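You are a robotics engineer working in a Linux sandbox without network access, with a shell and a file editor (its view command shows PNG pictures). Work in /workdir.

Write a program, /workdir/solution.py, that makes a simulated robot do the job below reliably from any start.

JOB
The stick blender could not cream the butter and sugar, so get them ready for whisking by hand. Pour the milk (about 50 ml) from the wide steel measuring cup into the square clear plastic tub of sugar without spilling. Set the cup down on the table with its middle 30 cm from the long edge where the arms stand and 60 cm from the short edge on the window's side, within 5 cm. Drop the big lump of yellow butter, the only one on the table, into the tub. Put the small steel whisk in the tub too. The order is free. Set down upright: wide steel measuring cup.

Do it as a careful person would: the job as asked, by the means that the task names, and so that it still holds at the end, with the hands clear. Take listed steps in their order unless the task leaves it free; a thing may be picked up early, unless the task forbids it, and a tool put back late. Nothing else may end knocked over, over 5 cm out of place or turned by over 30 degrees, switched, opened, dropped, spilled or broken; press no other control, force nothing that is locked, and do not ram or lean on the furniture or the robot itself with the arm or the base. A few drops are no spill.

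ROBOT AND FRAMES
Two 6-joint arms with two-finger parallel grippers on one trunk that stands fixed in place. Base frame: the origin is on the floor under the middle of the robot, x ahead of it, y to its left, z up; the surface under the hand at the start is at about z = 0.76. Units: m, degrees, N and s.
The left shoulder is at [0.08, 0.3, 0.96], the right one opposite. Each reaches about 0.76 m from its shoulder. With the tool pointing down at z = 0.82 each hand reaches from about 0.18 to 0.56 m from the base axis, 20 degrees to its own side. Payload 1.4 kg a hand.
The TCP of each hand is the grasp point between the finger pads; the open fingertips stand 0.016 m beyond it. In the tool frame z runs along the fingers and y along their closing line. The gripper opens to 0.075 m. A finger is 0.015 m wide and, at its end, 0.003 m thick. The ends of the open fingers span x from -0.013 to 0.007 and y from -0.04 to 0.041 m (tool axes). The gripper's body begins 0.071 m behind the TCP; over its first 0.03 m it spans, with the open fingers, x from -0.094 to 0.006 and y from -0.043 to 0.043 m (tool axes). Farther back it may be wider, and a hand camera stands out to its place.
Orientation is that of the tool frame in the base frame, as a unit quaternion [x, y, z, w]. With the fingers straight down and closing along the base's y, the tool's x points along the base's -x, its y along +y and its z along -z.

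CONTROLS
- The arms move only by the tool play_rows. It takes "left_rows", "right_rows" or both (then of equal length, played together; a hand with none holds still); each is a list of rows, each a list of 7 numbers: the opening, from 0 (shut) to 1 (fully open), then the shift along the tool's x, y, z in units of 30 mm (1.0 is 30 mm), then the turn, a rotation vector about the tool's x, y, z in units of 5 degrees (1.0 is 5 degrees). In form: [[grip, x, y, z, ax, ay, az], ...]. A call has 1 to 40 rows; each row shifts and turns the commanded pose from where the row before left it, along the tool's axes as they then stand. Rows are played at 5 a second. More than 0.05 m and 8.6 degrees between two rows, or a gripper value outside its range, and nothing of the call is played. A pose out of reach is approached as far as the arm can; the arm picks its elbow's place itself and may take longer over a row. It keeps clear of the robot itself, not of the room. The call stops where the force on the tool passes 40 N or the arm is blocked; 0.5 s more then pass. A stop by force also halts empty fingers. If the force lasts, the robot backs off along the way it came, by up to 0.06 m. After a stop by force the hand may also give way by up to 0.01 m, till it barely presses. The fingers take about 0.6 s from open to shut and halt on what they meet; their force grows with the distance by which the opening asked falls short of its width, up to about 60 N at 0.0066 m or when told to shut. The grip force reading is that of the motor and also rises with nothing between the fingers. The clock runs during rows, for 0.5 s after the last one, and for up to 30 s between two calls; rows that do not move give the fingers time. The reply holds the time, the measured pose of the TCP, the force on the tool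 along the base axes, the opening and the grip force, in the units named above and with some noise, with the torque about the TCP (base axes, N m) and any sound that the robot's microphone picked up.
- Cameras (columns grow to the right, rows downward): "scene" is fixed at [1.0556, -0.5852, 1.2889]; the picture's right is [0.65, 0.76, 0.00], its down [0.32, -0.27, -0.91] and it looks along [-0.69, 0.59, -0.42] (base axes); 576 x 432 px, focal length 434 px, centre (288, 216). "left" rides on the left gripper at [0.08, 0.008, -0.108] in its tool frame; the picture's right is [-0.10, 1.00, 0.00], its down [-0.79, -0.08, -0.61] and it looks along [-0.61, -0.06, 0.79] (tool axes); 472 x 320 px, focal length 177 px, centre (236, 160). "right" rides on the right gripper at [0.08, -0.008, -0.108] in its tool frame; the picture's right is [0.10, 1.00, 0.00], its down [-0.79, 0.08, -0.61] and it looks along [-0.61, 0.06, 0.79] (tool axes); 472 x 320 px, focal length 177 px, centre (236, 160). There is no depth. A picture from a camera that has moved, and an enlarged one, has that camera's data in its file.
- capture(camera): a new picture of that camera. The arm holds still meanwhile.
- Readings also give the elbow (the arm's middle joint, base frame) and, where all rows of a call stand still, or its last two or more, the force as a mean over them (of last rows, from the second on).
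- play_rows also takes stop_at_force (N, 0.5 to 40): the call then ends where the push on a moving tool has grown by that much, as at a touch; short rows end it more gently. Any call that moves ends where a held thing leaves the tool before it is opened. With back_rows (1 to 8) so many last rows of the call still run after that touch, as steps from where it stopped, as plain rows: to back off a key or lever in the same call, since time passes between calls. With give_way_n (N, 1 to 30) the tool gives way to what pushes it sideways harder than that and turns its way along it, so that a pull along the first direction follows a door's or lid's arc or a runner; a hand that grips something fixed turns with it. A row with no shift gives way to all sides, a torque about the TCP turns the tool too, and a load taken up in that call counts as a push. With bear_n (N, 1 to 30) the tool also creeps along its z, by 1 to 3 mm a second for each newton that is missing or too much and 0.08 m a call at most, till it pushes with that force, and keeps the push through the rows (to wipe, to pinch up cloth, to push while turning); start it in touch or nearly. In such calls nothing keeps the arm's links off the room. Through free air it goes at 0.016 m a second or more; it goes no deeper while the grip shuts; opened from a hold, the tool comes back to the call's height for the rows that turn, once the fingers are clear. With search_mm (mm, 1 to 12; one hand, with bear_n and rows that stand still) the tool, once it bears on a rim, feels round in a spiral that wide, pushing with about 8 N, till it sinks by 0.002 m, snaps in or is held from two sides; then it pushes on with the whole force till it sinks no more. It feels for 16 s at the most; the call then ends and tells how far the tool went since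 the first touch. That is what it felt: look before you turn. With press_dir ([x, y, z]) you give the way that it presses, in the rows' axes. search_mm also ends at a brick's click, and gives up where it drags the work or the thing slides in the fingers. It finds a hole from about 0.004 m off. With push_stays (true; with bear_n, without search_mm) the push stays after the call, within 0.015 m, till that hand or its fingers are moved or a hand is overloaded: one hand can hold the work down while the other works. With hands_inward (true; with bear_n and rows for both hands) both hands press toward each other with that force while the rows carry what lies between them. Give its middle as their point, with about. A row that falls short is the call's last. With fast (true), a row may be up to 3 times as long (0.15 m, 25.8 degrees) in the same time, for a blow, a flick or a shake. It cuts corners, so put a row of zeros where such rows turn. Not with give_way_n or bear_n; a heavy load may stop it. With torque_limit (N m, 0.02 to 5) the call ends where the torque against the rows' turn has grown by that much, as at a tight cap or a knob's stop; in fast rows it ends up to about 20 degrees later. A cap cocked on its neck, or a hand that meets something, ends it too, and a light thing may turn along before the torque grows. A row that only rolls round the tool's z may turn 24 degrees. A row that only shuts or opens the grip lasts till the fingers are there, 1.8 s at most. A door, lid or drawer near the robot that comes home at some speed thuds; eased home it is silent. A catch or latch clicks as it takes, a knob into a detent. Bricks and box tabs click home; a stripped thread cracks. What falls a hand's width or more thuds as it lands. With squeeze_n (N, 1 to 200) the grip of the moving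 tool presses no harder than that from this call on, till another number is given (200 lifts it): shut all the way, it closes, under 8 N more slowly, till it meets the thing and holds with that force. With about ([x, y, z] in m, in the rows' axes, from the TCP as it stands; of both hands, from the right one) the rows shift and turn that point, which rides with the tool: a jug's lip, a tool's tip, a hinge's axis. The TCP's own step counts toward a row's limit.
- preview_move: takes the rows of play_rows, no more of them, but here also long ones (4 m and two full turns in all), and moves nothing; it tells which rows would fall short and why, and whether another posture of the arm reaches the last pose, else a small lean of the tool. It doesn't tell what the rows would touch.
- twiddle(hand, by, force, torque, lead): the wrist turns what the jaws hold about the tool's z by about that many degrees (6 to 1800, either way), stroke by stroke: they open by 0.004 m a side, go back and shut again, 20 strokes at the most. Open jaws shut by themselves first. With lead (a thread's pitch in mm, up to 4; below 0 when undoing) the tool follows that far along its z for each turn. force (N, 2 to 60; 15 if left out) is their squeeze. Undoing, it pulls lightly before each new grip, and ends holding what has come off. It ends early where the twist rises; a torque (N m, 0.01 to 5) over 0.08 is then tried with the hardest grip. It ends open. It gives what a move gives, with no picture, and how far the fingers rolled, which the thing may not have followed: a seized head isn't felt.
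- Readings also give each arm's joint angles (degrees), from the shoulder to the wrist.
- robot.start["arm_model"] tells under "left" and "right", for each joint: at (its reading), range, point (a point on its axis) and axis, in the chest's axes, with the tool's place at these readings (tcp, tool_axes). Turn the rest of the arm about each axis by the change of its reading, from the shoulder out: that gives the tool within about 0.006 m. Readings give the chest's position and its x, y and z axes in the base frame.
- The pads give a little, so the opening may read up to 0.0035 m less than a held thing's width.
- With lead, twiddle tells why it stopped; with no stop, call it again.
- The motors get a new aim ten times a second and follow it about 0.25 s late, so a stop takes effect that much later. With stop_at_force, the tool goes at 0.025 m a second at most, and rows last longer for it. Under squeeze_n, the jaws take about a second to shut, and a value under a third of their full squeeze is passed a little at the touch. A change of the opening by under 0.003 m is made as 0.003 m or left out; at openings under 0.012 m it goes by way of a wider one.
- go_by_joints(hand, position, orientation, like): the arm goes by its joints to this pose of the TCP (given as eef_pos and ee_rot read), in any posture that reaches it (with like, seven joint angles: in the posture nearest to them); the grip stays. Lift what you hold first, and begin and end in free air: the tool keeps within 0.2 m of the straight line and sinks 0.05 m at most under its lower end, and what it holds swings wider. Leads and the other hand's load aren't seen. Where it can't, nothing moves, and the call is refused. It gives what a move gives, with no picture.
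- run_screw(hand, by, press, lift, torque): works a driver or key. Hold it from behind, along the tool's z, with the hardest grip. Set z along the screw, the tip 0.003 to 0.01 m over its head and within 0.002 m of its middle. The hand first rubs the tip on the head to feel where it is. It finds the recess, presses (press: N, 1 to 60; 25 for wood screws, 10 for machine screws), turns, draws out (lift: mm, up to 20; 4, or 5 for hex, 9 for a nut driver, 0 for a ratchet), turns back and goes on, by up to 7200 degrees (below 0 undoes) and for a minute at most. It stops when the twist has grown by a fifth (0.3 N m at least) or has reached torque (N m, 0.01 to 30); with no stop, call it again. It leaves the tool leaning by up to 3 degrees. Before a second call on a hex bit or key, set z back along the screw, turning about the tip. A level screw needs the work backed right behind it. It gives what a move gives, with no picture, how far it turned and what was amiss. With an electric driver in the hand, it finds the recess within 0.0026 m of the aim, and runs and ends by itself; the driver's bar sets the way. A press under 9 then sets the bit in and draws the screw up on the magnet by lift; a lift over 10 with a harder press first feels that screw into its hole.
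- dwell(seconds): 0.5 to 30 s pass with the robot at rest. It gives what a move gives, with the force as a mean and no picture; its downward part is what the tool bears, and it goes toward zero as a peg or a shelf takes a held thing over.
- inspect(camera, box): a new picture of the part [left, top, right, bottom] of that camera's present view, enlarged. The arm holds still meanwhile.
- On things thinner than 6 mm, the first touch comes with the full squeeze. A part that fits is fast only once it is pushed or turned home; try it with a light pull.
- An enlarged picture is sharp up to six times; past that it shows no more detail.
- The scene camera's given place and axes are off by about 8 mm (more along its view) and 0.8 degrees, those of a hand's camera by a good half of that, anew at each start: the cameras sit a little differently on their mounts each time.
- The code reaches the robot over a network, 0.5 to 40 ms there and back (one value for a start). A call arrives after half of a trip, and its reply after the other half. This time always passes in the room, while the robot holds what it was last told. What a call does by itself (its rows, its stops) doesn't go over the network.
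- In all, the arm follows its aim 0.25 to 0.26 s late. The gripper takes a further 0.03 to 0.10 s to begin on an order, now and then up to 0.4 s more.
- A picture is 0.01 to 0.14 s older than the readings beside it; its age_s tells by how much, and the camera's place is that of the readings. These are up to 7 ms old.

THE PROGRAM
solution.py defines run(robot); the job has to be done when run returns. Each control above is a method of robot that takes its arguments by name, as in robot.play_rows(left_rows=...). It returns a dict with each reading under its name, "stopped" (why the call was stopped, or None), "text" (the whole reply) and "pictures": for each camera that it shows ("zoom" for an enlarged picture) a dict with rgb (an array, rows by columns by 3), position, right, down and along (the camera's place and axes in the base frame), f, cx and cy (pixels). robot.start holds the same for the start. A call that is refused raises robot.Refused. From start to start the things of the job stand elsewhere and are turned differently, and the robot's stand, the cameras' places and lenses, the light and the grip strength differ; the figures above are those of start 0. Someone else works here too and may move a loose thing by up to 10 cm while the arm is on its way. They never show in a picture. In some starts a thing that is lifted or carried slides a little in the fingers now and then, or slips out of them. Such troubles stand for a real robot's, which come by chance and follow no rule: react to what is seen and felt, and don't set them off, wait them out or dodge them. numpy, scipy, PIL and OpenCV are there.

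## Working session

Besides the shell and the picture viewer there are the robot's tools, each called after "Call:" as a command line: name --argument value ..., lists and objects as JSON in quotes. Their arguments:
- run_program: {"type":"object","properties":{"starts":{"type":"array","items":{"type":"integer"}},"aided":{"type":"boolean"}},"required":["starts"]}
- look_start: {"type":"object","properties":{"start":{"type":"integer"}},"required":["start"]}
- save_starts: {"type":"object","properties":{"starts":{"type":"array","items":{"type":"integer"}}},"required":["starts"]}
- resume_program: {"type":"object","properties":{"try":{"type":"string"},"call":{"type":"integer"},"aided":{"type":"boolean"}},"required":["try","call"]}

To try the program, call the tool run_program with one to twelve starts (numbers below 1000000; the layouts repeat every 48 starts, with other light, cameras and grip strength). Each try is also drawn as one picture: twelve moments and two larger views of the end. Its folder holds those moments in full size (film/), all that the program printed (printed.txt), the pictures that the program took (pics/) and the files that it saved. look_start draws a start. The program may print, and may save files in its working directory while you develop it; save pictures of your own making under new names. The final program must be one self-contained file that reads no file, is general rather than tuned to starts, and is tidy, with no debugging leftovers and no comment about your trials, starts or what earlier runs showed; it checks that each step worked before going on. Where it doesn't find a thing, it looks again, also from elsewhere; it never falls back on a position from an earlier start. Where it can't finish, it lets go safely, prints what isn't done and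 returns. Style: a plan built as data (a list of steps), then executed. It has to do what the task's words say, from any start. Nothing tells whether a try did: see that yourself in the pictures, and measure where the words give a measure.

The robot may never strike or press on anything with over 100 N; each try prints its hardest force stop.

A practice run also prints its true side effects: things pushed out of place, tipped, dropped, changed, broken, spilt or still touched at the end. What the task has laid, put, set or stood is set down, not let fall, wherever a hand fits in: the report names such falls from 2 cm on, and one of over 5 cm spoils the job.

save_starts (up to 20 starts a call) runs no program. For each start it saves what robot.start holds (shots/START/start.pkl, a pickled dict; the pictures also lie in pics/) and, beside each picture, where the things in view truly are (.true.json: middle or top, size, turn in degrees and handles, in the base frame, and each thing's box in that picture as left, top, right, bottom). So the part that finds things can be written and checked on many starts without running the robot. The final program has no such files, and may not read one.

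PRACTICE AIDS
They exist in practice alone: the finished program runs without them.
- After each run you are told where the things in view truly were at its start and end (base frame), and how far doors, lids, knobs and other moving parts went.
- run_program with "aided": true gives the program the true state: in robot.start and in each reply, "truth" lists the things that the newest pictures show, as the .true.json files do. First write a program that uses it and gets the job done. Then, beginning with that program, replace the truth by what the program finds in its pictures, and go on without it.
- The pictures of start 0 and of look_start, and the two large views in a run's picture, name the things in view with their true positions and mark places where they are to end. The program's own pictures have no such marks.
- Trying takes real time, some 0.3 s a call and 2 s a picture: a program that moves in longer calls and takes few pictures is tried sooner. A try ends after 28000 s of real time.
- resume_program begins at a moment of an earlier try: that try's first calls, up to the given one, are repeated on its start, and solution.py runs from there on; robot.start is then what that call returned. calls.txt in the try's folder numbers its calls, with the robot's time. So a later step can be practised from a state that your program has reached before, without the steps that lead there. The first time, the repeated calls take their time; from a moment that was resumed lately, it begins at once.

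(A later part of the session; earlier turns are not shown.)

```bash
cd /workdir; cat src/a_geometry.py src/b_seeing.py
```

```text
"""Butter, milk and whisk into the tub of sugar; the measuring cup onto its place.

Lengths are in metres, angles in degrees, poses are 4x4 matrices in the base frame.
"""
from collections import namedtuple
from contextlib import suppress
from functools import partial

import cv2
import numpy as np
from scipy import ndimage
from scipy.spatial.transform import Rotation

TABLE = 0.76
SIDES = ("left", "right")
OTHER = {"left": "right", "right": "left"}
OUTWARD = {"left": 1.0, "right": -1.0}


class Trouble(Exception):
    """A step did not work out."""


# ---------------------------------------------------------------- poses

def shift(x=0.0, y=0.0, z=0.0):
    offset = np.stack(np.broadcast_arrays(x, y, z), -1)
    pose = np.zeros(offset.shape[:-1] + (4, 4)) + np.eye(4)
    pose[..., :3, 3] = offset
    return pose


def turn(axis, degrees):
    angle = np.radians(degrees)
    i, j = {"x": (1, 2), "y": (2, 0), "z": (0, 1)}[axis]
    pose = np.zeros(np.shape(angle) + (4, 4)) + np.eye(4)
    pose[..., i, i] = pose[..., j, j] = np.cos(angle)
    pose[..., j, i] = np.sin(angle)
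    pose[..., i, j] = -np.sin(angle)
    return pose


def on_table(x, y, yaw=0.0):
    return shift(x, y, TABLE) @ turn("z", yaw)


def place_of(pose):
    return pose[..., :3, 3]


def yaw_of(pose):
    return np.degrees(np.arctan2(pose[..., 1, 0], pose[..., 0, 0]))


def lying(pose):
    """The pose on the table straight below."""
    return on_table(*place_of(pose)[:2], yaw_of(pose))


def is_level(pose):
    return pose[2, 2] > 0.98


def apply(pose, points):
    """Points (k, 3) in the frames of poses (..., 4, 4), as base points (..., k, 3)."""
    return np.asarray(points) @ np.swapaxes(pose[..., :3, :3], -1, -2) + pose[..., None, :3, 3]


def inverse(pose):
    return np.linalg.inv(pose)


def wrap(degrees, period=360.0):
    return (degrees + period / 2) % period - period / 2


def gap(a, b):
    """The distance and the angle between two poses."""
    angle = Rotation.from_matrix(a[:3, :3].T @ b[:3, :3]).magnitude()
    return np.linalg.norm(place_of(a) - place_of(b)), np.degrees(angle)


def between(a, b, fractions):
    """Poses on the straight way from a to b."""
    fractions = np.asarray(fractions, float)[:, None]
    spin = Rotation.from_matrix(a[:3, :3].T @ b[:3, :3]).as_rotvec()
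    poses = shift(*(place_of(a) + fractions * (place_of(b) - place_of(a))).T)
    poses[:, :3, :3] = a[:3, :3] @ Rotation.from_rotvec(fractions * spin).as_matrix()
    return poses


def mesh(*axes):
    """All combinations of the values, one flat array for each axis."""
    return [a.ravel() for a in np.meshgrid(*[np.asarray(a, float) for a in axes], indexing="ij")]


def pointing(azimuth, lean):
    """A tool that leans from straight down toward an azimuth, with its camera trailing."""
    return turn("z", azimuth) @ turn("y", 180.0 - np.asarray(lean))


# ---------------------------------------------------------------- the arms

JOINT_LOW = np.array([-140.0, -88.0, -88.0, -88.0, -88.0, -118.0])
JOINT_HIGH = np.array([140.0, 118.0, 85.0, 88.0, 88.0, 118.0])
SHOULDER_OUT, UPPER_ARM, FOREARM, FOREARM_UP, WRIST, HAND, HAND_CRANK = (
    0.02, 0.264, 0.245, 0.06, 0.074, 0.1663, 0.044)
FULL_OPENING = 0.075
CAMERA_IN_TOOL = np.array([0.08, 0.0, -0.108])


def arm_base(side):
    return np.array([0.06, 0.3 * OUTWARD[side], 0.96])


def arm_frames(side, joints):
    """The frames of the elbow, the forearm's end, the wrist and the tool."""
    q = np.moveaxis(np.asarray(joints, float), -1, 0)
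    elbow = (shift(*arm_base(side)) @ turn("z", q[0]) @ shift(x=SHOULDER_OUT)
             @ turn("y", q[1]) @ shift(z=UPPER_ARM))
    forearm = elbow @ turn("y", q[2]) @ shift(FOREARM, 0, FOREARM_UP)
    wrist = forearm @ turn("y", q[3]) @ shift(x=WRIST)
    tool = wrist @ turn("z", q[4]) @ turn("x", q[5]) @ shift(HAND, 0, -HAND_CRANK) @ turn("y", 90)
    return elbow, forearm, wrist, tool


def joints_for(side, tool):
    """The joint angles for tool poses, and by how many degrees they keep off their limits."""
    x, y, z = (tool[..., :3, k] for k in range(3))
    wrist = place_of(tool) - HAND * z - HAND_CRANK * x - arm_base(side)
    swing = np.arctan2(wrist[..., 1], wrist[..., 0])
    c, s = np.cos(swing), np.sin(swing)
    pitch = np.arctan2(-z[..., 2], c * z[..., 0] + s * z[..., 1])
    pitch = np.where(pitch < -np.pi / 2, pitch + 2 * np.pi, pitch)
    sideways = np.arcsin(np.clip(c * z[..., 1] - s * z[..., 0], -1, 1))
    up = np.stack([c * np.sin(pitch), s * np.sin(pitch), np.cos(pitch)], -1)
    roll = np.arctan2((up * y).sum(-1), -(up * x).sum(-1))
    out = np.hypot(wrist[..., 0], wrist[..., 1]) - SHOULDER_OUT - WRIST * np.cos(pitch)
    height = wrist[..., 2] + WRIST * np.sin(pitch)
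    reach, lower = np.hypot(out, height), np.hypot(FOREARM, FOREARM_UP)
    bend = np.arccos(np.clip((reach**2 - UPPER_ARM**2 - lower**2) / (2 * UPPER_ARM * lower), -1, 1))
    shoulder = np.arctan2(out, height) - np.arctan2(lower * np.sin(bend), UPPER_ARM + lower * np.cos(bend))
    elbow = bend - np.arctan2(FOREARM, FOREARM_UP)
    joints = np.degrees(np.stack([swing, shoulder, elbow, pitch - shoulder - elbow, sideways, roll], -1))
    stretch = np.degrees(bend) - 22 - 1000 * np.maximum(0, reach - UPPER_ARM - lower)
    spare = np.minimum(joints - JOINT_LOW, JOINT_HIGH - joints)
    spare[..., 4] -= 12
    return joints, np.minimum(spare.min(-1), stretch)


def hand_balls(opening):
    """The hand as balls (x, y, z, radius) in the tool frame; the first four are the finger ends."""
    finger = [(-0.003, 0.002, 0.009, 0.007), (-0.006, 0.003, -0.005, 0.010), (-0.004, 0.006, -0.022, 0.010),
              (-0.024, 0.006, -0.016, 0.010), (-0.006, 0.011, -0.043, 0.015), (-0.034, 0.011, -0.038, 0.015),
              (-0.060, 0.011, -0.044, 0.015), (-0.087, 0.011, -0.056, 0.015)]
    balls = [(x, sign * (opening / 2 + y), z, r) for x, y, z, r in finger for sign in (1, -1)]
    balls += [(x, y, -0.073, 0.02) for x in (-0.01, -0.045, -0.082) for y in (-0.028, 0.028)]
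    balls += [(-0.044, 0, -0.11, 0.035), (-0.044, 0, -0.166, 0.04), (-0.085, 0, -0.1, 0.02),
              (0.087, 0, -0.117, 0.02), (0.02, 0, -0.12, 0.008), (0.05, 0, -0.12, 0.008)]
    return np.array(balls)


def arm_balls(side, joints, opening):
    """The centres (..., k, 3) and radii (k) of the balls that cover hand, wrist and forearm."""
    elbow, forearm, wrist, tool = arm_frames(side, joints)
    hand = hand_balls(opening)
    links = [place_of(wrist @ shift(z=0.055))]
    links += [place_of(forearm) + f * (place_of(elbow) - place_of(forearm)) for f in (0, 0.3, 0.6, 1)]
    centres = np.concatenate([apply(tool, hand[:, :3]), np.stack(links, -2)], -2)
    return centres, np.r_[hand[:, 3], 0.043, 0.05, 0.04, 0.04, 0.055]


# ---------------------------------------------------------------- the things
# Each has its origin on the table. The cup's x runs toward its handle, the whisk's
# toward its wires and the butter's along its broad faces.

CUP_RADIUS, CUP_HEIGHT = 0.029, 0.040
SLEEVE_FOOT, SLEEVE_TOP = np.array([0.040, 0, 0.053]), np.array([0.067, 0, 0.095])
TUB_HALF, TUB_FOOT_HALF, TUB_CORNER, TUB_HEIGHT, SUGAR_HEIGHT = 0.064, 0.048, 0.026, 0.142, 0.025
WHISK_END, WHISK_NECK, WHISK_BULB = (np.array(p) for p in (
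    [-0.111, 0, 0.008], [-0.017, 0, 0.015], [0.085, 0, 0.023]))
BUTTER_ROUNDING = 0.012
BUTTER_CORNERS = np.array([(-15, -6, 11), (-15, 4, 11), (14, -7, 11), (14, 3, 12),
                           (-9, -3, 38), (-8, 5, 45), (9, 0, 44), (10, 4, 46)]) / 1000


def ball_chain(a, b, first, last, count):
    return np.linspace(np.r_[a, first], np.r_[b, last], count)


BALLS = {
    "cup": np.vstack([[(0.014 * np.cos(a), 0.014 * np.sin(a), z, 0.016)
                       for a in np.arange(6) * np.pi / 3 for z in (0.013, 0.028)],
                      ball_chain(SLEEVE_FOOT, SLEEVE_TOP, 0.008, 0.008, 4)]),
    "butter": np.array([(-0.01, 0, 0.021, 0.023), (0.01, 0, 0.021, 0.023), (0, 0, 0.039, 0.021)]),
    "whisk": np.vstack([ball_chain(WHISK_END, WHISK_NECK, 0.008, 0.008, 6),
                        ball_chain(WHISK_NECK, WHISK_BULB, 0.005, 0.023, 6)[1:]]),
    "whisk in the tub": np.array([(0, 0, 0.13, 0.115)]),
}


def tub_distance(tub, points):
    """From points to the tub's wall."""
    local = (points - place_of(tub)) @ tub[:3, :3]
    height = local[..., 2]
    half = np.interp(height, [0, TUB_HEIGHT - 0.015], [TUB_FOOT_HALF, TUB_HALF - 0.003])
    corner = np.abs(local[..., :2]) - (half - TUB_CORNER)[..., None]
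    outside = np.linalg.norm(np.maximum(corner, 0), axis=-1) + np.minimum(corner.max(-1), 0) - TUB_CORNER
    return np.hypot(outside, np.maximum(0, height - TUB_HEIGHT)) - 0.003


# ---------------------------------------------------------------- seeing
# A thing is found by laying its outline and colours over a picture at many poses.

Sighting = namedtuple("Sighting", "pose score eye look")
Part = namedtuple("Part", "cue weight points along", defaults=[None])


def blurred(image, sigma):
    return cv2.GaussianBlur(image, (0, 0), sigma)


def ramp(values, zero, one):
    return np.clip((values - zero) / (one - zero), 0, 1)


def unit(vectors):
    return vectors / (np.linalg.norm(vectors, axis=-1, keepdims=True) + 1e-9)


class View:
    """A picture with its camera; covers are point sets whose hulls block the view."""

    def __init__(self, picture, covers=()):
        self.rgb = picture["rgb"].astype(np.float32)
        self.eye = np.array(picture["position"], float)
        self.camera = shift(*self.eye)
        self.camera[:3, :3] = Rotation.from_matrix(np.array([picture[k] for k in ("right", "down", "along")]).T).as_matrix()
        self.focal, self.centre = picture["f"], np.array([picture["cx"], picture["cy"]]) - 0.5
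        self.size = np.array(self.rgb.shape[1::-1])
        self.free = np.ones(self.rgb.shape[:2], np.float32)
        for points in covers:
            self.cover(points)
        red, green, blue = np.moveaxis(blurred(self.rgb, 0.8) + 4, -1, 0)
        self.brightness = np.maximum(red, blue)
        self.warmth = (red - blue) / self.brightness
        self.hue = (green - blue) / np.maximum(red - blue, 1)
        self.cached = {}

    def cover(self, points):
        pixels, depth = self.project(points)
        if depth.min() > 0.005:
            cv2.fillConvexPoly(self.free, cv2.convexHull(pixels.astype(np.int32)), 0)

    def project(self, points):
        local = (points - self.eye) @ self.camera[:3, :3]
        return self.centre + self.focal * local[..., :2] / np.maximum(local[..., 2:], 1e-3), local[..., 2]

    def sample(self, image, pixels):
        """An image's values at pixels (..., 2); zero outside."""
        flat = pixels.reshape(-1, 2).astype(np.float32)
        grid = np.resize(flat, (len(flat) // 1000 + 1, 1000, 2))
        values = cv2.remap(image, grid, None, cv2.INTER_LINEAR).reshape(-1, *image.shape[2:])
        return values[:len(flat)].reshape(pixels.shape[:-1] + image.shape[2:])

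    def at(self, image, points):
        return self.sample(image, self.project(points)[0])

    def cue(self, name, level):
        """A map of one kind of evidence, at a coarseness of 2**level pixels."""
        if (name, level) not in self.cached:
            self.cached[name, level] = self.compute(name, 2.0**level).astype(np.float32)
        return self.cached[name, level]

    def compute(self, name, scale):
        if name == "slopes":
            dy, dx = np.gradient(blurred(np.log(self.rgb + 20), 0.6 + 0.4 * scale), axis=(0, 1))
            tensor = np.stack([dy * dy - dx * dx, -2 * dx * dy, dx * dx + dy * dy], -1).mean(-2)
            return tensor * (0.6 + 0.4 * scale) ** 2
        if name in ("edge", "busy"):
            tensor = blurred(self.cue("slopes", int(scale > 2)), 0.6 * scale)
            energy = tensor[..., 2]
            grain = 4 * np.percentile(energy, 25) + 0.012**2
            if name == "busy":
                return energy / (energy + 3 * grain)
            return tensor[..., :2] / ((energy + blurred(energy, 2 * scale)) / 2 + grain)[..., None]
        if name == "sheen":
            blue = blurred(self.rgb[..., 2], 0.6)
            reach = min(60, int(0.032 * self.focal / max(self.eye[2] - TABLE, 0.15)))
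            ground = cv2.medianBlur(blue.astype(np.uint8), 2 * reach + 1)
            return blurred(ramp(np.log((blue + 20) / (ground + 20.0)), 0.04, 0.3), 0.5 * scale)
        hue, warmth, brightness = self.hue, self.warmth, self.brightness
        if name == "wood":
            likeness = ramp(hue, 0.0, 0.1) * ramp(hue, 0.6, 0.53) * ramp(warmth, 0.1, 0.22) * ramp(brightness, 55, 80)
        elif name == "yellow":
            wood = np.clip(np.median(np.r_[0.37, hue[(warmth > 0.3) & (brightness > 70)]]), 0.33, 0.42)
            likeness = ramp(hue, wood + 0.09, wood + 0.17) * ramp(hue, 1.2, 1.05) * ramp(warmth, 0.08, 0.18)
        elif name == "green":
            likeness = ramp(self.rgb[..., 1] - self.rgb[..., 0], 0, 20)
        elif name == "pale":
            likeness = ramp(np.abs(warmth), 0.42, 0.22) * ramp(brightness, 45, 75) * ramp(hue * np.maximum(warmth, 0.01), 0.3, 0.15)
        else:
            likeness = ramp(brightness, 110, 70) * ramp(warmth * brightness, 45, 20)
        return blurred(likeness, 0.5 * scale)


def ring(radius, height, count):
    """Points on a level circle, and its directions there."""
    x, y = np.moveaxis(turn("z", np.arange(count) * 360 / count)[:, :3, :2], -1, 0)
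    return radius * x + [0, 0, height], y


def rounded_square(half, height, count):
    """Points on the tub's wall at a height, and its directions there."""
    angle = np.radians(np.arange(count) * 360 / count + 4)
    rays = np.stack([np.cos(angle), np.sin(angle), 0 * angle], -1)
    points = half * rays / (np.abs(rays) ** 5).sum(-1, keepdims=True) ** 0.2
    return points + [0, 0, height], np.cross([0, 0, 1], rays * np.abs(rays) ** 3)


def flanks(eye, centres, along, offsets):
    """Points beside an axis as each eye (n, 3) sees it: (n, 2k, 3)."""
    sideways = unit(np.cross(along, centres - eye[:, None])) * np.reshape(offsets, (-1, 1))
    return np.concatenate([centres + sideways, centres - sideways], 1)


def silhouette(eye, corners, rounding, count):
    """The outline of a rounded block as each eye sees it: offsets from its middle, and directions."""
    middle = corners.mean(0)
    ray = middle - eye
    first = unit(np.cross(ray, [0.01, 0.02, 1]))
    plane = np.stack([first, np.cross(unit(ray), first)], 1)
    shrink = 1 + ray @ (corners - middle).T / (ray * ray).sum(-1, keepdims=True)
    flat = (plane @ (corners - middle).T) / shrink[:, None]
    normals, spokes = (ring(1, 0, n)[0][:, :2] for n in (36, count))
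    support = (normals @ flat).max(-1) + rounding
    nearness = (spokes @ normals.T).astype(np.float32) / support[:, None].astype(np.float32)
    offsets, facing = spokes / nearness.max(-1)[..., None], normals[nearness.argmax(-1)]
    return offsets @ plane, facing[..., ::-1] * [-1, 1] @ plane


def slab_outline(eye, middle, axes, count):
< truncated lines 343-348 >
...t + sin * np.cross(inward, first)
    offsets = normal / np.sqrt(np.abs(normal) + 1e-9) / (np.abs(normal) ** 1.5).sum(-1, keepdims=True) ** (1 / 3)
    return offsets @ axes, np.cross(normal @ np.linalg.inv(axes).T, ray)


def cup_parts(eye):
    up, across, handle = np.array([0, 0, 1.0]), np.array([0, 1.0, 0]), unit(SLEEVE_TOP - SLEEVE_FOOT)
    sleeve = np.linspace(SLEEVE_FOOT, SLEEVE_TOP, 7)[1:-1]
    block = np.array([0.0255 * handle, 0.0072 * across, 0.0038 * np.cross(handle, across)])
    outline, along = slab_outline(eye, sleeve[2], block, 16)
    steep = ramp(np.median(unit(eye - CUP_HEIGHT * up)[:, 2]), 0.2, 0.6)
    foot = turn("z", np.degrees(np.arctan2(eye[:, 1:2], eye[:, :1])) + np.linspace(-60, 60, 7))
    return [Part("edge", 0.6 + 0.3 * steep, *ring(CUP_RADIUS - 0.0003, CUP_HEIGHT, 24)),
            Part("edge", 0.5 - 0.3 * steep, flanks(eye, np.outer([0.01, 0.02, 0.03], up), up, CUP_RADIUS), up),
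            Part("edge", 0.25 - 0.2 * steep, (CUP_RADIUS - 0.001) * foot[..., :3, 0], foot[..., :3, 1]),
            Part("edge", 0.6, sleeve[2] + outline, along),
            Part("dark", 0.8, sleeve),
            Part("dark", -0.5, flanks(eye, sleeve, handle, 0.014)),
            Part("pale", 0.6 * steep, ring(0.019, CUP_HEIGHT, 10)[0]),
            Part("pale", -0.4 * steep, ring(0.04, CUP_HEIGHT, 12)[0])]


def whisk_parts(eye):
    axis = unit(WHISK_BULB - WHISK_END)
    handle = np.linspace(WHISK_END, WHISK_NECK, 10)[1:-1]
    wires = np.linspace(WHISK_NECK, WHISK_BULB, 8)[1:]
    spread = np.linspace(0.004, 0.021, 8)[1:]
    fan = np.concatenate([flanks(eye, wires, axis, share * spread) for share in (0.9, 0.35)], 1)
    beside = np.concatenate([flanks(eye, handle[::2], axis, 0.019), flanks(eye, wires, axis, spread + 0.013)], 1)
    ends, outward = np.array([WHISK_END, WHISK_BULB + 0.026 * axis])[:, None], np.array([-axis, axis])[:, None]
    beyond = flanks(eye, (ends + outward * [[0.008], [0.016]]).reshape(-1, 3), axis, 0.003)
    tip = flanks(eye, (ends - outward * [[0.004], [0.01]]).reshape(-1, 3), axis, [0.002, 0.002, 0.005, 0.013])
    return [Part("edge", 0.5, flanks(eye, handle, axis, 0.006), axis),
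            Part("edge", 0.7, fan, fan - (WHISK_NECK - 0.02 * axis)),
            Part("sheen", 0.9, handle), Part("sheen", 0.9, fan), Part("sheen", 0.5, tip),
            Part("sheen", -0.5, flanks(eye, handle, axis, 0.012)), Part("sheen", -0.8, beside), Part("sheen", -0.6, beyond),
            Part("busy", -0.3, beside), Part("wood", 0.6, beside), Part("green", -2.0, fan)]


def leaning_whisk_parts(eye):
    axis = unit(WHISK_BULB - WHISK_END)
    handle = np.linspace(WHISK_END, WHISK_NECK, 10)[1:-1]
    wires = np.linspace(WHISK_NECK, WHISK_BULB, 8)[1:]
    fan = np.concatenate([flanks(eye, wires, axis, share * np.linspace(0.006, 0.021, 7)) for share in (0.9, 0.35)], 1)
    return [Part("edge", 0.5, flanks(eye, handle, axis, 0.0065), axis),
            Part("edge", 0.7, fan, fan - (WHISK_NECK - 0.02 * axis))]


def butter_parts(corners, eye):
    middle = corners.mean(0)
    outline, along = silhouette(eye, corners, BUTTER_ROUNDING, 20)
    return [Part("yellow", 1.4, middle + np.concatenate([0.8 * outline, 0.35 * outline[:, ::4]], 1)),
            Part("yellow", -1.0, middle + 1.25 * outline),
            Part("edge", 0.7, middle + outline, along),
            Part("busy", -0.5, middle + 0.35 * outline[:, ::4])]


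def tub_parts(eye):
    return [Part("edge", 0.5, *rounded_square(TUB_HALF, 0.130, 32)),
            Part("edge", 0.5, *rounded_square(0.0595, TUB_HEIGHT, 32)),
            Part("sheen", 1.2, rounded_square(0.0615, 0.136, 32)[0]),
            Part("pale", 0.6, np.concatenate([rounded_square(0.036, z, 12)[0] for z in (0.008, 0.022)])),
            Part("wood", 0.4, rounded_square(0.07, 0.0, 12)[0])]


# Parts, the period of the turn, a cue that shows at an anchor point, a ball round it all,
# and the least score that counts.
Look = namedtuple("Look", "parts period cue anchor middle radius least")
LOOKS = {
    "tub": [Look(tub_parts, 90, "pale", (0, 0, 0.02), (0, 0, 0.08), 0.125, 0.5)],
    "butter": [Look(partial(butter_parts, apply(turn("z", flip) @ rest, BUTTER_CORNERS)), 180, "yellow", middle, middle, 0.065, 0.7)
               for rest, middle in ((shift(), (0, 0, 0.027)), (shift(0, 0.027, 0.017) @ turn("x", 90), (0, 0, 0.017)))
               for flip in (0, 180)],
    "cup": [Look(cup_parts, 360, "dark", (0.053, 0, 0.074), (0.015, 0, 0.045), 0.08, 0.52)],
    "whisk": [Look(whisk_parts, 360, "sheen", (-0.03, 0, 0.014), (0, 0, 0.012), 0.14, 0.55)],
}
LEANING_WHISK = LOOKS["whisk"][0]._replace(parts=leaning_whisk_parts, least=0.4)


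def agreement(view, look, poses, tolerance):
    """How well a thing at each of the poses agrees with a picture, from 0 to about 1."""
    local = (inverse(view.camera) @ poses).astype(np.float32)
    eye = inverse(local)[:, :3, 3]
    depth = max(np.median(local[:, 2, 3]), 0.08)
    level = int(np.clip(np.round(np.log2(tolerance * view.focal / depth)), 0, 4))
    total = shown = whole = 0.0
    for part in look.parts(eye):
        points = apply(local, part.points.astype(np.float32))
        flat = points[..., :2] / np.maximum(points[..., 2:], 1e-3)
        pixels = view.centre + view.focal * flat
        seen, values = view.sample(view.free, pixels), view.sample(view.cue(part.cue, level), pixels)
        if part.along is not None:
            along = np.atleast_2d(part.along).astype(np.float32) @ np.swapaxes(local[:, :3, :3], 1, 2)
            dx, dy = np.moveaxis(along[..., :2] - flat * along[..., 2:], -1, 0)
            values = (values[..., 0] * (dx * dx - dy * dy) + values[..., 1] * 2 * dx * dy) / (dx * dx + dy * dy + 1e-12)
        total = total + part.weight * (values * seen).mean(-1)
        shown, whole = shown + max(part.weight, 0) * seen.mean(-1), whole + max(part.weight, 0)
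    return total / np.maximum(0.85 * shown + 0.15 * whole, 0.6 * whole)


def refine(view, look, pose, yaw, swing, rng):
    """The best pose near a given one. It may slide along the line of sight, as the camera's aim is not exact."""
    ray = apply(pose, [look.anchor])[0] - view.eye
    slack = 0.006 + 0.035 * np.hypot(*ray[:2])
    axes = np.vstack([np.linalg.svd(ray[None])[2][1:], unit(ray)])
    mean, scatter = np.zeros(4), np.diag([0.005, 0.005, 0.04 * np.linalg.norm(ray), 5.0]) ** 2
    for tolerance in np.geomspace(0.005, 0.0012, 10):
        trials = np.vstack([mean, rng.multivariate_normal(mean, scatter, 160)])
        poses = shift(*(trials[:, :3] @ axes).T) @ pose @ turn("z", trials[:, 3])
        scores = (agreement(view, look, poses, tolerance) - 0.01 * ((poses[:, 2, 3] - pose[2, 3]) / slack) ** 2
                  - 0.02 * (wrap(yaw_of(poses) - yaw) / swing) ** 2 * (swing < 45))
        best = np.argsort(-scores)[:16]
        scatter = 0.4 * scatter + 0.6 * np.cov(trials[best].T)
        mean = trials[best[:6]].mean(0)
    return Sighting(poses[best[0]], scores[best[0]], view.eye, look)


def search(view, look, around, radius, swing=180, count=4):
    """Fits of a thing within a radius and a swing of a pose, best first."""
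    dx, dy = mesh(*[np.arange(-int(radius / 0.007), int(radius / 0.007) + 1) * 0.007] * 2)
    anchors = apply(around, [look.anchor])[0] + np.c_[dx, dy, 0 * dx][np.hypot(dx, dy) <= radius]
    if radius > 0.06:
        anchors = anchors[(view.at(view.cue(look.cue, 1) * view.free, anchors) > 0.3) & within_reach(anchors)]
    if not len(anchors):
        return []
    steps = min(swing, look.period / 2) // 10
    k, yaw = mesh(np.arange(len(anchors)), yaw_of(around) + 10 * np.arange(-steps, steps + 1))
    poses = shift(*anchors[k.astype(int)].T) @ turn("z", yaw) @ shift(*-np.array(look.anchor))
    scores = np.concatenate([agreement(view, look, some, 0.005) for some in np.array_split(poses, len(poses) // 3000 + 1)])
    rng, fits = np.random.default_rng(0), []
    while len(fits) < count and scores.max() > 0:
        best = poses[np.argmax(scores)]
        fits.append(refine(view, look, best, yaw_of(around), swing, rng))
        same = np.linalg.norm(place_of(poses) - place_of(best), axis=-1) < min(0.025, radius / 2)
        scores[same & (np.abs(wrap(yaw_of(poses) - yaw_of(best), look.period)) < look.period / 9)] = 0
    return sorted(fits, key=lambda fit: -fit.score)


def grounded(sighting):
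    """The pose at which the line of sight puts a thing on the table."""
    ray = apply(sighting.pose, [sighting.look.middle])[0] - sighting.eye
    return shift(*ray * (TABLE - sighting.pose[2, 3]) / min(ray[2], -0.05)) @ sighting.pose


def same_place(a, b):
    """Whether two sightings by one camera agree; they are less sure along its line of sight."""
    step, ray = place_of(grounded(a)) - place_of(grounded(b)), unit((place_of(b.pose) - b.eye) * [1, 1, 0])
    return np.linalg.norm(step - 0.4 * (step @ ray) * ray) < 0.017


def is_credible(view, name, fit, tub):
    """Rules out fits in the tub or along its rim, which looks much like steel, and a whisk whose wires don't show."""
    if name == "whisk" and view.at(view.free, apply(fit.pose, [WHISK_BULB]))[0] < 0.5:
        return False
    if tub is None or name == "tub":
        return True
    rays = apply(fit.pose, np.linspace(WHISK_END, WHISK_BULB, 7)) - view.eye
    at_rim = view.eye + rays * (TABLE + TUB_HEIGHT - view.eye[2]) / rays[:, 2:]
    return gap(tub, grounded(fit))[0] > 0.05 and (name != "whisk" or np.median(tub_distance(tub, at_rim)) > 0.03)


def within_reach(points):
    x, y = points[..., 0], np.abs(points[..., 1])
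    return (x > 0.18) & (y < 0.56) & (np.hypot(x - 0.06, y - 0.3) < 0.76)


def gripper_covers(tool, width):
    """The outlines of a hand's fingers and body, as point sets."""
    def box(*sections):
        return np.array([(x, y, z) for xs, ys, z in sections for x in xs for y in ys])

    half = width / 2
    fingers = [box(((-0.012, 0.007), (s * (half - 0.002), s * (half + 0.004)), 0.018),
                   ((-0.094, 0.008), (s * half, s * (half + 0.028)), -0.06)) for s in (1, -1)]
    body = box(((-0.094, 0.008), (-0.05, 0.05), -0.055), ((-0.094, 0.008), (-0.05, 0.05), -0.1))
    return [apply(tool, points) for points in fingers + [body]]


def table_edge(view, inside, outward, span, length):
    """How far out the table ends, abreast of the camera, searched from a point on it; None if no edge shows."""
    offsets, slants = np.arange(0, span, 0.002), np.radians(np.arange(-8, 8.1, 0.5))
    lengths = np.linspace(-length / 2, length / 2, 50)
    outward = np.array([*outward, 0.0])
    inside, along = np.array([*inside, TABLE]), np.cross([0, 0, 1], outward)
    points = inside + offsets[:, None, None, None] * outward + lengths[:, None] * (along + slants[:, None, None] * outward)
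    colour = blurred(np.log(view.rgb + 20), 0.7)
    sides = [points + sign * 0.004 * outward for sign in (1, -1)]
    step = np.linalg.norm(view.at(colour, sides[0]) - view.at(colour, sides[1]), axis=-1)
    seen = np.minimum(view.at(view.free, sides[0]), view.at(view.free, sides[1])) > 0.99
    ranked, count = np.sort(np.where(seen, step, 9), -1), seen.sum(-1)
    strength = np.take_along_axis(ranked, count[..., None] // 4, -1)[..., 0] * (count >= 25)
    profile = strength.max(-1)
    strong = np.flatnonzero(profile > max(0.13, 0.45 * profile.max()))
    if not len(strong):
        return None
    best = strong[0] + np.argmax(profile[strong[0]:strong[0] + 5])
    return inside @ outward + offsets[best] + slants[np.argmax(strength[best])] * (view.eye - inside) @ along


class Clutter:
    """Whatever else stands on the table: the space through which no picture shows bare wood."""
    CELL, CORNER, SHAPE = 0.01, np.array([0.2, -0.75, TABLE]), (75, 160, 45)

    def __init__(self, views, room):
        cells = self.CORNER + self.CELL * np.moveaxis(np.indices(self.SHAPE), 0, -1)
        votes = 9.0 * (cells[..., 2] > TABLE + 0.27)
        for view in views:
            bare = (view.cue("wood", 0) > 0.7) & (view.warmth > 0.3) & (view.cue("sheen", 0) < 0.4)
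            bare &= view.cue("slopes", 0)[..., 2] < 0.075**2
            reach = int(0.013 * view.focal)
            bare = cv2.erode(bare.astype(np.float32), np.ones((2 * reach + 1,) * 2))
            votes += view.at((bare - 0.25) * view.free, cells)
        self.height = np.argmax(votes > 0.1, -1) * self.CELL
        self.ground, self.field = cells[:, :, 2], None
        self.leave_out(room)

    def leave_out(self, room):
        """Takes the job's own things out of the clutter; returns whether any of them was in it."""
        own = (self.ground[..., 0] < room.edge + 0.02) | (room.thing_distance(self.ground) < 0.05)
        own |= np.linalg.norm(self.ground - place_of(room.things["tub"]), axis=-1) < 0.1
        changed = self.height[own].any()
        self.height = ndimage.grey_opening(self.height * ~own, 2)
        solid = (np.arange(self.SHAPE[2]) * self.CELL < self.height[..., None]) & (self.height[..., None] > 0.015)
        self.field = ndimage.distance_transform_edt(~solid).astype(np.float32) * self.CELL if solid.any() else None
        return changed

    def distance(self, points):
        if self.field is None:
            return np.inf
        index = np.clip(np.round((points - self.CORNER) / self.CELL).astype(int), 0, np.array(self.SHAPE) - 1)
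        return self.field[index[..., 0], index[..., 1], index[..., 2]]


class Eyes:
    """The three cameras."""

    def __init__(self, robot, hands):
        self.robot, self.hands = robot, hands

    def view(self, camera, box=None):
        if box is None:
            picture = self.robot.capture(camera=camera)["pictures"][camera]
        else:
            picture = self.robot.inspect(camera=camera, box=box)["pictures"]["zoom"]
        return View(picture, [cover for hand in self.hands.values() for cover in gripper_covers(hand.tool, hand.width)])

    def enlarge(self, camera, view, point, radius):
        """An enlarged picture of a ball round a point in a view."""
        pixel, depth = view.project(point)
        half = view.size * np.clip(view.focal * radius / max(depth, 0.01) / view.size[1], 0.08, 0.5)
        middle = np.clip(pixel, half, view.size - half)
        return self.view(camera, [int(v) for v in (*(middle - half), *(middle + half))])

    def sight(self, camera, view, name, around, radius, tub=None):
        """Where a thing is in a view, if an enlarged picture bears it out; else None."""
        fits = [fit for look in LOOKS[name] for fit in search(view, look, around, radius) if is_credible(view, name, fit, tub)]
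        for fit in sorted(fits, key=lambda fit: -fit.score)[:2]:
            look = fit.look
            if fit.score > 0.85 * look.least:
                close = self.enlarge(camera, view, apply(fit.pose, [look.middle])[0], look.radius)
                better = search(close, look, grounded(fit), 0.008, 45, 2)
                if better and better[0].score > look.least:
                    return better[0]
        return None
```

```bash
cd /workdir; cat src/c_planning.py src/d_motion.py
```

```text
# ---------------------------------------------------------------- planning
# Poses are rated by their ease: 1 where joints and surroundings leave plenty of room,
# 0 where they leave none.

AMPLE_DEGREES, AMPLE_ROOM, ENOUGH = 20.0, 0.03, 0.2
SIGHT = {"butter": ((0, 0, 0.025), 0.25, 13), "cup": ((0.01, 0, 0.04), 0.26, 10), "whisk": ((0, 0, 0.012), 0.29, 20)}
PARK = {side: shift(0.31, 0.38 * OUTWARD[side], 1.05) @ pointing(-38 * OUTWARD[side], 44) for side in SIDES}

LIFT = {"butter": 0.045, "cup": 0.033, "whisk": 0.045}

Hold = namedtuple("Hold", "pose liking opening serves")
Grip = namedtuple("Grip", "side hold relay")


class Room:
    """What stands on the table, and how much room it leaves to the arms."""

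    def __init__(self):
        self.things = {}
        self.clutter = None
        self.edge = None
        self.goal = None
        self.butter_in_tub = None
        self.parked = {side: arm_balls(side, joints_for(side, PARK[side])[0], FULL_OPENING) for side in SIDES}

    def distance(self, points, skip=()):
        """From points to the nearest obstacle other than the table top."""
        nearest = self.thing_distance(points, skip)
        return nearest if self.clutter is None else np.minimum(nearest, self.clutter.distance(points))

    def thing_distance(self, points, skip=()):
        """From points to the robot's stand or the nearest of the job's things."""
        nearest = np.hypot(np.maximum(0, points[..., 0] - 0.17), np.maximum(0, points[..., 2] - 0.9))
        for name, pose in self.things.items():
            if name in skip:
                continue
            if name == "tub":
                nearest = np.minimum(nearest, tub_distance(pose, points))
                continue
            close = np.linalg.norm(points - place_of(pose), axis=-1) < 0.22
            offsets = points[close][:, None] - apply(pose, BALLS[name][:, :3])
            apart = (np.sqrt(np.einsum("ijk,ijk->ij", offsets, offsets)) - BALLS[name][:, 3]).min(-1)
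            nearest[close] = np.minimum(nearest[close], apart)
        return nearest

    def clearance(self, side, joints, opening, skip=(), load=None, lifted=False):
        """The room round an arm in postures (n, 6); load holds a carried thing's balls in the tool frame."""
        centres, radii = arm_balls(side, joints, opening)
        over_table = centres[..., 2] - TABLE - radii + 0.008
        room = over_table[:, 0 if lifted else 4:].min(-1)
        if load is not None:
            carried = apply(arm_frames(side, joints)[-1], load[:, :3])
            room = np.minimum(room, (self.distance(carried, skip) - load[:, 3]).min(-1) + 0.008)
            if lifted:
                room = np.minimum(room, (carried[..., 2] - TABLE - load[:, 3]).min(-1) + 0.008)
        others, sizes = self.parked[OTHER[side]]
        to_other = np.linalg.norm(centres[:, -12:, None] - others[-12:], axis=-1) - sizes[-12:] - radii[-12:, None]
        return np.minimum.reduce([room, (self.distance(centres, skip) - radii).min(-1), to_other.min((1, 2)) - 0.02])

    def ease(self, side, tools, opening, skip=(), load=None):
        joints, spare = joints_for(side, tools.reshape(-1, 4, 4))
        ease = np.minimum(spare / AMPLE_DEGREES, 1.0)
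        usable = np.flatnonzero(ease > 0)
        for first in range(0, len(usable), 2000):
            chunk = usable[first:first + 2000]
            ease[chunk] = np.minimum(ease[chunk], self.clearance(side, joints[chunk], opening, skip, load) / AMPLE_ROOM)
        return ease.reshape(tools.shape[:-2])

    def way_ease(self, side, ways, opening, skip=(), load=None):
        """The least ease along each way (..., poses, 4, 4); a jump of the joints rules a way out."""
        joints, spare = joints_for(side, ways)
        ease = np.minimum(spare.min(-1) / AMPLE_DEGREES, 1.0)
        ease[np.abs(np.diff(joints, axis=-2)).max((-1, -2)) > 90] = -1.0
        usable = ease > 0
        ease[usable] = self.ease(side, ways[usable], opening, skip, load).min(-1)
        return ease


def load_of(name, hold):
    """The balls of a held thing in the tool frame."""
    return np.c_[apply(inverse(hold), BALLS[name][:, :3]), BALLS[name][:, 3]]


def holds_for(name):
    """The ways to hold a thing."""
    def family(poses, liking, opening, serves=True):
        return [Hold(pose, like, opening, serves) for pose, like in zip(poses, liking)]

    if name == "cup":
        lean, flip = mesh([-45, -30, -15, 0, 15, 30, 45, 52, 58, 64], [0, 180])
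        poses = shift(*(SLEEVE_FOOT + SLEEVE_TOP) / 2) @ pointing(180, lean) @ turn("z", flip) @ shift(0.006, 0, 0.004)
        liking, natural = 1 - np.abs(lean - 45) / 250, (lean > 0) & (flip == 0)
        holds = family(poses[natural], liking[natural], 0.05) + family(poses[~natural], liking[~natural], 0.05, False)
        azimuth, lean = mesh([-40, -20, 0, 20, 40, 145, 160, 180, 200, 215], [0, 15, 28, 40])
        poses = shift(z=0.024) @ pointing(azimuth, lean) @ shift(x=0.005)
        hand, handle = hand_balls(FULL_OPENING), BALLS["cup"][-4:]
        apart = np.linalg.norm(apply(poses, hand[:, :3])[:, :, None] - handle[:, :3], axis=-1)
        clear = (apart - hand[:, 3:] - handle[:, 3]).min((1, 2)) > 0.006
        return holds + family(poses[clear], 0.55 - lean[clear] / 400, FULL_OPENING, False)
    if name == "whisk":
        lean, flip, roll = mesh([-40, -30, -20, -10, 0, 10, 20, 30, 40], [0, 180], [-24, -12, 0, 12, 24])
        poses = shift(-0.07, 0, 0.011) @ turn("x", roll) @ pointing(0, lean) @ turn("z", flip) @ shift(0.003, 0, -0.006)
        liking = 1 - np.abs(lean) / 400 - np.abs(roll) / 100
        plain = lean % 20 == 0
        return family(poses, liking, 0.045) + family(shift(0.04, 0, 0.003) @ poses[plain], liking[plain] - 0.4, 0.045, False)
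    azimuth, lean, roll = mesh(np.arange(0, 360, 90), [-30, -15, 0, 15, 30, 40], [-15, 0, 15])
    poses = shift(z=0.024) @ turn("z", azimuth) @ turn("x", roll) @ pointing(0, lean) @ shift(x=0.005)
    liking, broad = 1 - np.abs(lean) / 200 - np.abs(roll) / 100, azimuth % 180 == 0
    return family(poses[broad], liking[broad], 0.066) + family(poses[~broad], liking[~broad] - 0.3, FULL_OPENING)


def look_pose(name, thing, hold):
    """The tool, turned as for the grasp, where its camera has the thing in clear view."""
    point, distance, angle = SIGHT[name]
    in_tool = apply(inverse(hold), [point])[0]
    wanted = CAMERA_IN_TOOL + distance * turn("y", -angle)[:3, 2]
    return thing @ hold @ shift(*(in_tool - wanted))


def vantage(room, side, point, nearest):
    """A tool pose from which the hand's camera looks down on a point, or None."""
    heading = np.degrees(np.arctan2(*(point - arm_base(side))[1::-1]))
    swing, lean, distance = mesh([-40, -20, 0, 20, 40], np.arange(-10, 60, 10), nearest + np.array([0, 0.04, 0.09, 0.16]))
    in_tool = CAMERA_IN_TOOL + distance[:, None] * turn("y", -12)[:3, 2]
    tools = shift(*point) @ pointing(heading + swing, lean) @ shift(*-in_tool.T)
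    ease = room.ease(side, tools, FULL_OPENING)
    best = np.argmax(np.minimum(ease, 0.6) - lean / 200 - 2 * distance - np.abs(swing) / 1000)
    return tools[best] if ease[best] > ENOUGH else None


def grasp_ease(room, side, name, things, hold):
    """The ease of looking at, grasping and lifting a thing at each of its poses."""
    grasp, look = things @ hold.pose, look_pose(name, things, hold.pose)
    ways = np.stack([look, grasp @ shift(z=-0.04), grasp, shift(z=0.06) @ grasp], -3)
    return room.way_ease(side, ways, hold.opening, skip=[name])


def pour_poses(tub, handle, lip, tilt):
    """The cup, tilted over the tub's middle at the rim's point that lies `lip` round from the handle."""
    clear = TUB_HEIGHT + 0.04 + 0.8 * CUP_HEIGHT * np.maximum(np.cos(np.radians(tilt)), 0)
    return (shift(*place_of(tub)) @ turn("z", handle + lip) @ shift(-0.012, 0, clear) @ turn("y", tilt)
            @ shift(-CUP_RADIUS, 0, -CUP_HEIGHT) @ turn("z", -lip))


FULL_TILT = 115.0

# How far a held thing keeps above its pose at the tub while it is brought there: at least, and if the arm can.
RISE = {"cup": (0.015, 0.04), "whisk": (0.148, 0.19)}


def rise_over(room, side, name, tool):
    """How high the arm can hold a thing above a tool pose at the tub."""
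    rises = np.linspace(*RISE[name], 6)
    ease = np.minimum.accumulate(room.ease(side, shift(z=rises) @ tool, 0.016, skip=[name]))
    return rises[max(0, np.count_nonzero(ease > ENOUGH) - 1)]


def best_pour(room, side, hold):
    """(ease, handle azimuth, lip angle) of the easiest pour."""
    handle, lip = mesh(np.arange(0, 360, 8), [-130, -115, -100, -85, 85, 100, 115, 130])
    ways = pour_poses(room.things["tub"], handle[:, None], lip[:, None], np.linspace(0, FULL_TILT, 7)) @ hold
    ways = np.concatenate([shift(z=RISE["cup"][0]) @ ways[:, :1], ways], 1)
    ease = room.way_ease(side, ways, 0.014, skip=["cup"])
    best = np.argmax(ease + joints_for(side, ways)[1].min(-1) / 400)
    return ease[best], handle[best], lip[best]


def best_stand(room, side, hold):
    """(ease, pose) for the cup at its goal, giving way a little to anything that stands there."""
    yaw, dx, dy = mesh(np.arange(0, 360, 10), [-0.02, 0, 0.02], [-0.02, 0, 0.02])
    stands = on_table(room.goal[0] + dx, room.goal[1] + dy, yaw) @ shift(x=-0.01)
    tools = stands @ hold
    ways = np.stack([shift(z=0.1) @ tools, tools, tools @ shift(z=-0.06)], -3)
    ease = room.way_ease(side, ways, 0.05, skip=["cup"], load=load_of("cup", hold))
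    best = np.argmax(np.minimum(ease, 0.5) - 10 * np.hypot(dx, dy) + joints_for(side, ways)[1].min(-1) / 400)
    return ease[best], stands[best]


def best_drop(room, side, hold):
    """(ease, tool pose) for letting the butter go in the tub's mouth."""
    tub = room.things["tub"]
    heading = np.degrees(np.arctan2(*(place_of(tub) - arm_base(side))[1::-1]))
    azimuth, lean, height = mesh(heading + np.array([-20, 0, 20]), np.arange(20, 90, 10), [0.025, 0.04, 0.055])
    middle = apply(inverse(hold), [(0, 0, 0.026)])[0]
    tools = shift(*place_of(tub)) @ shift(z=TUB_HEIGHT + height) @ pointing(azimuth, lean) @ shift(*-middle)
    ways = np.stack([shift(z=0.04) @ tools, tools], -3)
    ease = room.way_ease(side, ways, 0.055, skip=["butter"])
    best = np.argmax(np.minimum(ease, 0.8) - 4 * height - lean / 1000 - np.abs(azimuth - heading) / 1000)
    return ease[best], tools[best]


def best_insertion(room, side, hold):
    """(ease, tool pose) for the whisk with its wires on the sugar and its handle leaning to the rim."""
    tub = room.things["tub"]
    azimuth, lean, spin = mesh(np.arange(0, 360, 15), [14, 22, 28], np.arange(0, 360, 15))
    bulbs = shift(*place_of(tub)) @ turn("z", azimuth) @ shift(0.018, 0, 0.012 + 0.023)
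    tools = bulbs @ turn("y", 90 - lean) @ turn("x", spin) @ turn("y", 4.4) @ shift(*-WHISK_BULB) @ hold
    least, ample = (shift(z=rise) @ tools for rise in RISE["whisk"])
    ways = np.stack([least, tools, tools @ shift(z=-0.04)], -3)
    ease = room.way_ease(side, ways, 0.035, skip=["whisk"])
    merit = ease - np.abs(lean - 22) / 100 + 0.3 * (joints_for(side, ample)[1] > ENOUGH * AMPLE_DEGREES) * (ease > ENOUGH)
    if room.butter_in_tub is not None:
        merit += 8 * np.linalg.norm(place_of(bulbs)[:, :2] - room.butter_in_tub[:2], axis=-1) * (ease > ENOUGH)
    best = np.argmax(merit + joints_for(side, ways)[1].min(-1) / 400)
    return ease[best], tools[best]


USES = {"pour": best_pour, "stand": best_stand, "drop": best_drop, "insert": best_insertion}


def use_ease(room, use, side, hold):
    return USES[use](room, side, hold)[0] if use else 1.0


def stands_free(room, name, poses):
    """Whether a thing at each of the poses leaves room for fingers round it, and is well on the table."""
    balls = BALLS[name]
    centres = apply(poses, balls[:, :3])
    apart = (room.distance(centres, skip=[name]) - balls[:, 3]).min(-1)
    return (apart > 0.04) & ((centres[..., 0] - balls[:, 3]).min(-1) > room.edge + 0.03)


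def free_spots(room, name, here):
    """Poses on the near part of the table where a thing can be set down to be grasped anew."""
    x, y, yaw = mesh(room.edge + np.array([0.08, 0.14, 0.2, 0.26]), np.arange(-0.36, 0.37, 0.08), np.arange(0, 360, 30))
    spots = np.concatenate([on_table(x, y, yaw), here @ turn("z", np.arange(30, 360, 30))])
    return spots[stands_free(room, name, spots)]


def plan_grip(room, name, use, enough):
    """Which hand takes a thing how, or None; relay is where to set it down first if no hold serves the use."""
    options = [(side, hold) for side in SIDES for hold in holds_for(name)]
    here = room.things[name]
    liking = np.array([hold.liking for _, hold in options])
    now = np.array([grasp_ease(room, side, name, here[None], hold)[0] for side, hold in options])
    serves = np.array([use_ease(room, use, side, hold.pose) if hold.serves and (ease > 0 or hold.liking > 0.89) else -1.0
                       for ease, (side, hold) in zip(now, options)])

    def merit(ease):
        return np.where(ease > enough, np.minimum(ease, 0.7), ease - 3)

    direct = merit(np.minimum(now, serves)) + liking
    best = np.argmax(direct)
    firsts, finals = np.flatnonzero(now > enough), np.flatnonzero(serves > 1.5 * enough)
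    if min(now[best], serves[best]) < 1.5 * enough and len(firsts) and len(finals):
        spots = free_spots(room, name, here)
        there = {k: grasp_ease(room, options[k][0], name, spots, options[k][1]) for k in {*firsts, *finals}}
        worth = np.max([merit(np.minimum(there[k], serves[k])) + liking[k] for k in finals], 0)
        handy = np.hypot(spots[:, 0, 3] - room.edge - 0.12, np.abs(spots[:, 1, 3]) - 0.15)
        worth = np.where(worth > 0, worth + 1, -5 * handy)
        worth -= 0.6 * np.linalg.norm(place_of(spots) - place_of(here), axis=-1)
        worth -= np.abs(wrap(yaw_of(spots) - yaw_of(here))) / 1500
        relays = np.array([merit(np.minimum(now[k], there[k])) + liking[k] + worth for k in firsts])
        for k, spot in zip(*np.unravel_index(np.argsort(-relays.ravel())[:60], relays.shape)):
            side, hold = options[firsts[k]]
            if (relays[k, spot] > (2 if direct[best] > 0 else 0)
                    and best_level_way(room, name, side, hold.pose, here, spots[spot])[0] > 0.75 * enough):
                return Grip(side, hold, spots[spot])
    return Grip(*options[best], None) if direct[best] > 0 else None


def joint_way(side, start, end):
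    """Tool poses on the way on which all joints turn evenly."""
    first, last = joints_for(side, start)[0], joints_for(side, end)[0]
    count = int(np.abs(last - first).max() / 4) + 2
    return arm_frames(side, np.linspace(first, last, count))[-1]


def free_way(room, side, start, end, opening, load=None):
    """A way of the tool from start to end that keeps clear of everything."""
    def rated(stops):
        way = np.concatenate([joint_way(side, a, b) for a, b in zip(stops, stops[1:])])
        clear = room.clearance(side, joints_for(side, way)[0], opening, load=load, lifted=True)
        travelled = np.r_[0, np.cumsum(np.linalg.norm(np.diff(place_of(way), axis=0), axis=-1))]
        wanted = np.minimum(0.035, np.minimum(clear[0] + travelled / 6, clear[-1] + (travelled[-1] - travelled) / 6))
        return np.maximum(wanted - clear - 0.002, 0).max(), travelled[-1], way

    lack, _, way = rated([start, end])
    if lack == 0:
        return way

    def eased(pose):
        joints = joints_for(side, pose)[0]
        poses = [pose, shift(z=0.06) @ pose, pose @ shift(z=-0.06)]
        poses += [arm_frames(side, joints - [0, rise, 0, 0, 0, 0])[-1] for rise in (12, 28)]
        return [p for p in poses if p is pose or joints_for(side, p)[1] > 2]

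    ways = [rated([start, a, b, end]) for a in eased(start) for b in eased(end)]
    ways += [rated([start, a, PARK[side], b, end]) for a in eased(start)[::2] for b in eased(end)[::2]]
    lack, _, way = min(ways, key=lambda w: 100 * w[0] + w[1])
    if lack > 0.02:
        raise Trouble("no clear way for the hand")
    return way


def best_level_way(room, name, side, hold, start, end):
    """(ease, way of the tool) on which a held thing keeps upright: up, across round the arm's base, down."""
    def polar(pose):
        x, y, _ = place_of(pose) - arm_base(side)
        return np.array([np.hypot(x, y), np.degrees(np.arctan2(y, x)), yaw_of(pose), pose[2, 3]])

    first, last = polar(start), polar(end)
    heights = TABLE + np.array([LIFT[name], 0.07, 0.12, TUB_HEIGHT + 0.03])
    leave, arrive, pull, extra = (v[:, None] for v in mesh(
        np.unique(np.maximum(heights, first[3])), np.unique(np.maximum(heights, last[3])), [0, 0.05, 0.1], [0, -360, 360]))
    t = np.linspace(0, 1, 25)
    radius = first[0] + t * (last[0] - first[0]) - pull * np.sin(np.pi * t)
    angle = first[1] + t * (last[1] - first[1])
    yaw = first[2] + t * (wrap(last[2] - first[2]) + extra)
    top = np.maximum(leave, arrive)
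    height = top - (top - leave) * np.maximum(0, 1 - 2 * t) - (top - arrive) * np.maximum(0, 2 * t - 1)
    across = shift(*arm_base(side)[:2], height) @ turn("z", angle) @ shift(x=radius) @ turn("z", yaw - angle)
    ease = room.way_ease(side, across @ hold, 0.02, [name], load_of(name, hold))
    best = np.argmax(np.minimum(ease, 0.7) - (top + (leave + arrive) / 4 + pull + np.abs(extra) / 1000)[:, 0])
    return ease[best], np.concatenate([across[best], [end]]) @ hold


# ---------------------------------------------------------------- moving

Pace = namedtuple("Pace", "step angle")
BRISK, STEADY, GENTLE, CREEP = Pace(0.04, 7.0), Pace(0.025, 5.0), Pace(0.014, 3.5), Pace(0.006, 2.0)


class Hand:
    """One arm with its gripper: what it was told (aim) and what it reads (tool, width, push from below)."""

    def __init__(self, robot, side):
        self.robot, self.side = robot, side
        self.read(robot.start)
        self.aim = self.tool
        self.opening = FULL_OPENING

    def read(self, reply):
        self.tool = shift(*reply[f"{self.side}_eef_pos"])
        self.tool[:3, :3] = Rotation.from_quat(reply[f"{self.side}_ee_rot"]).as_matrix()
        self.width, self.joints = reply[f"{self.side}_width"], reply[f"{self.side}_joint angles"]
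        self.push = reply[f"{self.side}_contact_force"][2]

    def play(self, poses, **options):
        """Plays one row for each pose; returns why the call fell short, or None."""
        rows = []
        for pose in poses:
            step = inverse(self.aim) @ pose
            spin = Rotation.from_matrix(step[:3, :3]).as_rotvec(degrees=True)
            rows.append([float(v) for v in (self.opening / FULL_OPENING, *place_of(step) / 0.03, *spin / 5)])
            self.aim = pose
        try:
            reply = self.robot.play_rows(**{f"{self.side}_rows": rows}, **options)
        except self.robot.Refused as refusal:
            self.rest()
            return str(refusal)
        self.read(reply)
        problem = reply["stopped"] or next((key for key in reply if "out of reach" in key), None)
        if reply["stopped"] and "force" in problem:
            self.aim = self.tool
        elif problem:
            self.rest()
        return problem

    def rest(self):
        """Makes the pose at which the tool stands its commanded pose."""
        self.aim = self.tool
        orientation = Rotation.from_matrix(self.tool[:3, :3]).as_quat().tolist()
        with suppress(self.robot.Refused):
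            self.read(self.robot.go_by_joints(hand=self.side, position=place_of(self.tool).tolist(),
                                              orientation=orientation, like=list(self.joints)))

    def follow(self, way, pace, **options):
        """Goes through the poses, starting and stopping softly; returns why it fell short, or None."""
        way = [self.aim, *way]
        lengths = [max(d / pace.step, a / pace.angle) + 1e-9 for d, a in map(gap, way, way[1:])]
        marks = np.r_[0, np.cumsum(lengths)]
        calls = int(marks[-1] / 35) + 1
        share = marks[-1] / calls
        count = int(share) + 3
        speeds = np.minimum(np.minimum(np.arange(1, count + 1), np.arange(count, 0, -1)) / 3, 1)
        for call in range(calls):
            at = np.interp(share * (call + np.cumsum(speeds) / speeds.sum()), marks, np.arange(len(way)))
            legs = np.minimum(at.astype(int), len(way) - 2)
            problem = self.play([between(way[k], way[k + 1], [t - k])[0] for k, t in zip(legs, at)], **options)
            if problem:
                return problem
        return None

    def move(self, way, pace, **options):
        problem = self.follow(way, pace, **options)
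        if problem:
            raise Trouble(f"the {self.side} hand stopped: {problem}")

    def settle(self, target, within=0.002, **options):
        """Makes up for the soft joints' lag."""
        for _ in range(2):
            miss = place_of(target) - place_of(self.tool)
            if not within < np.linalg.norm(miss) < 0.025:
                return
            self.move([shift(*miss) @ self.aim], CREEP, **options)

    def touch_down(self, lowest):
        """Sinks step by step till the tool bears on something or has come down to a height, and eases off."""
        free_lag, free_push = np.clip(self.tool[2, 3] - self.aim[2, 3], -0.005, 0.005), self.push
        extra = 0.0
        while (extra < 0.008 and self.push < free_push + 8
               and self.tool[2, 3] > lowest + 0.002 and self.aim[2, 3] > lowest - 0.02):
            if self.play([shift(z=-0.003) @ self.aim, shift(z=-0.007) @ self.aim], stop_at_force=15):
                return
            extra = self.tool[2, 3] - self.aim[2, 3] - free_lag
        if extra > 0.004:
            self.play([shift(z=extra - 0.001) @ self.aim])

    def set_fingers(self, opening, **options):
        self.opening = opening
        self.play([self.aim] * 2, **options)
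```

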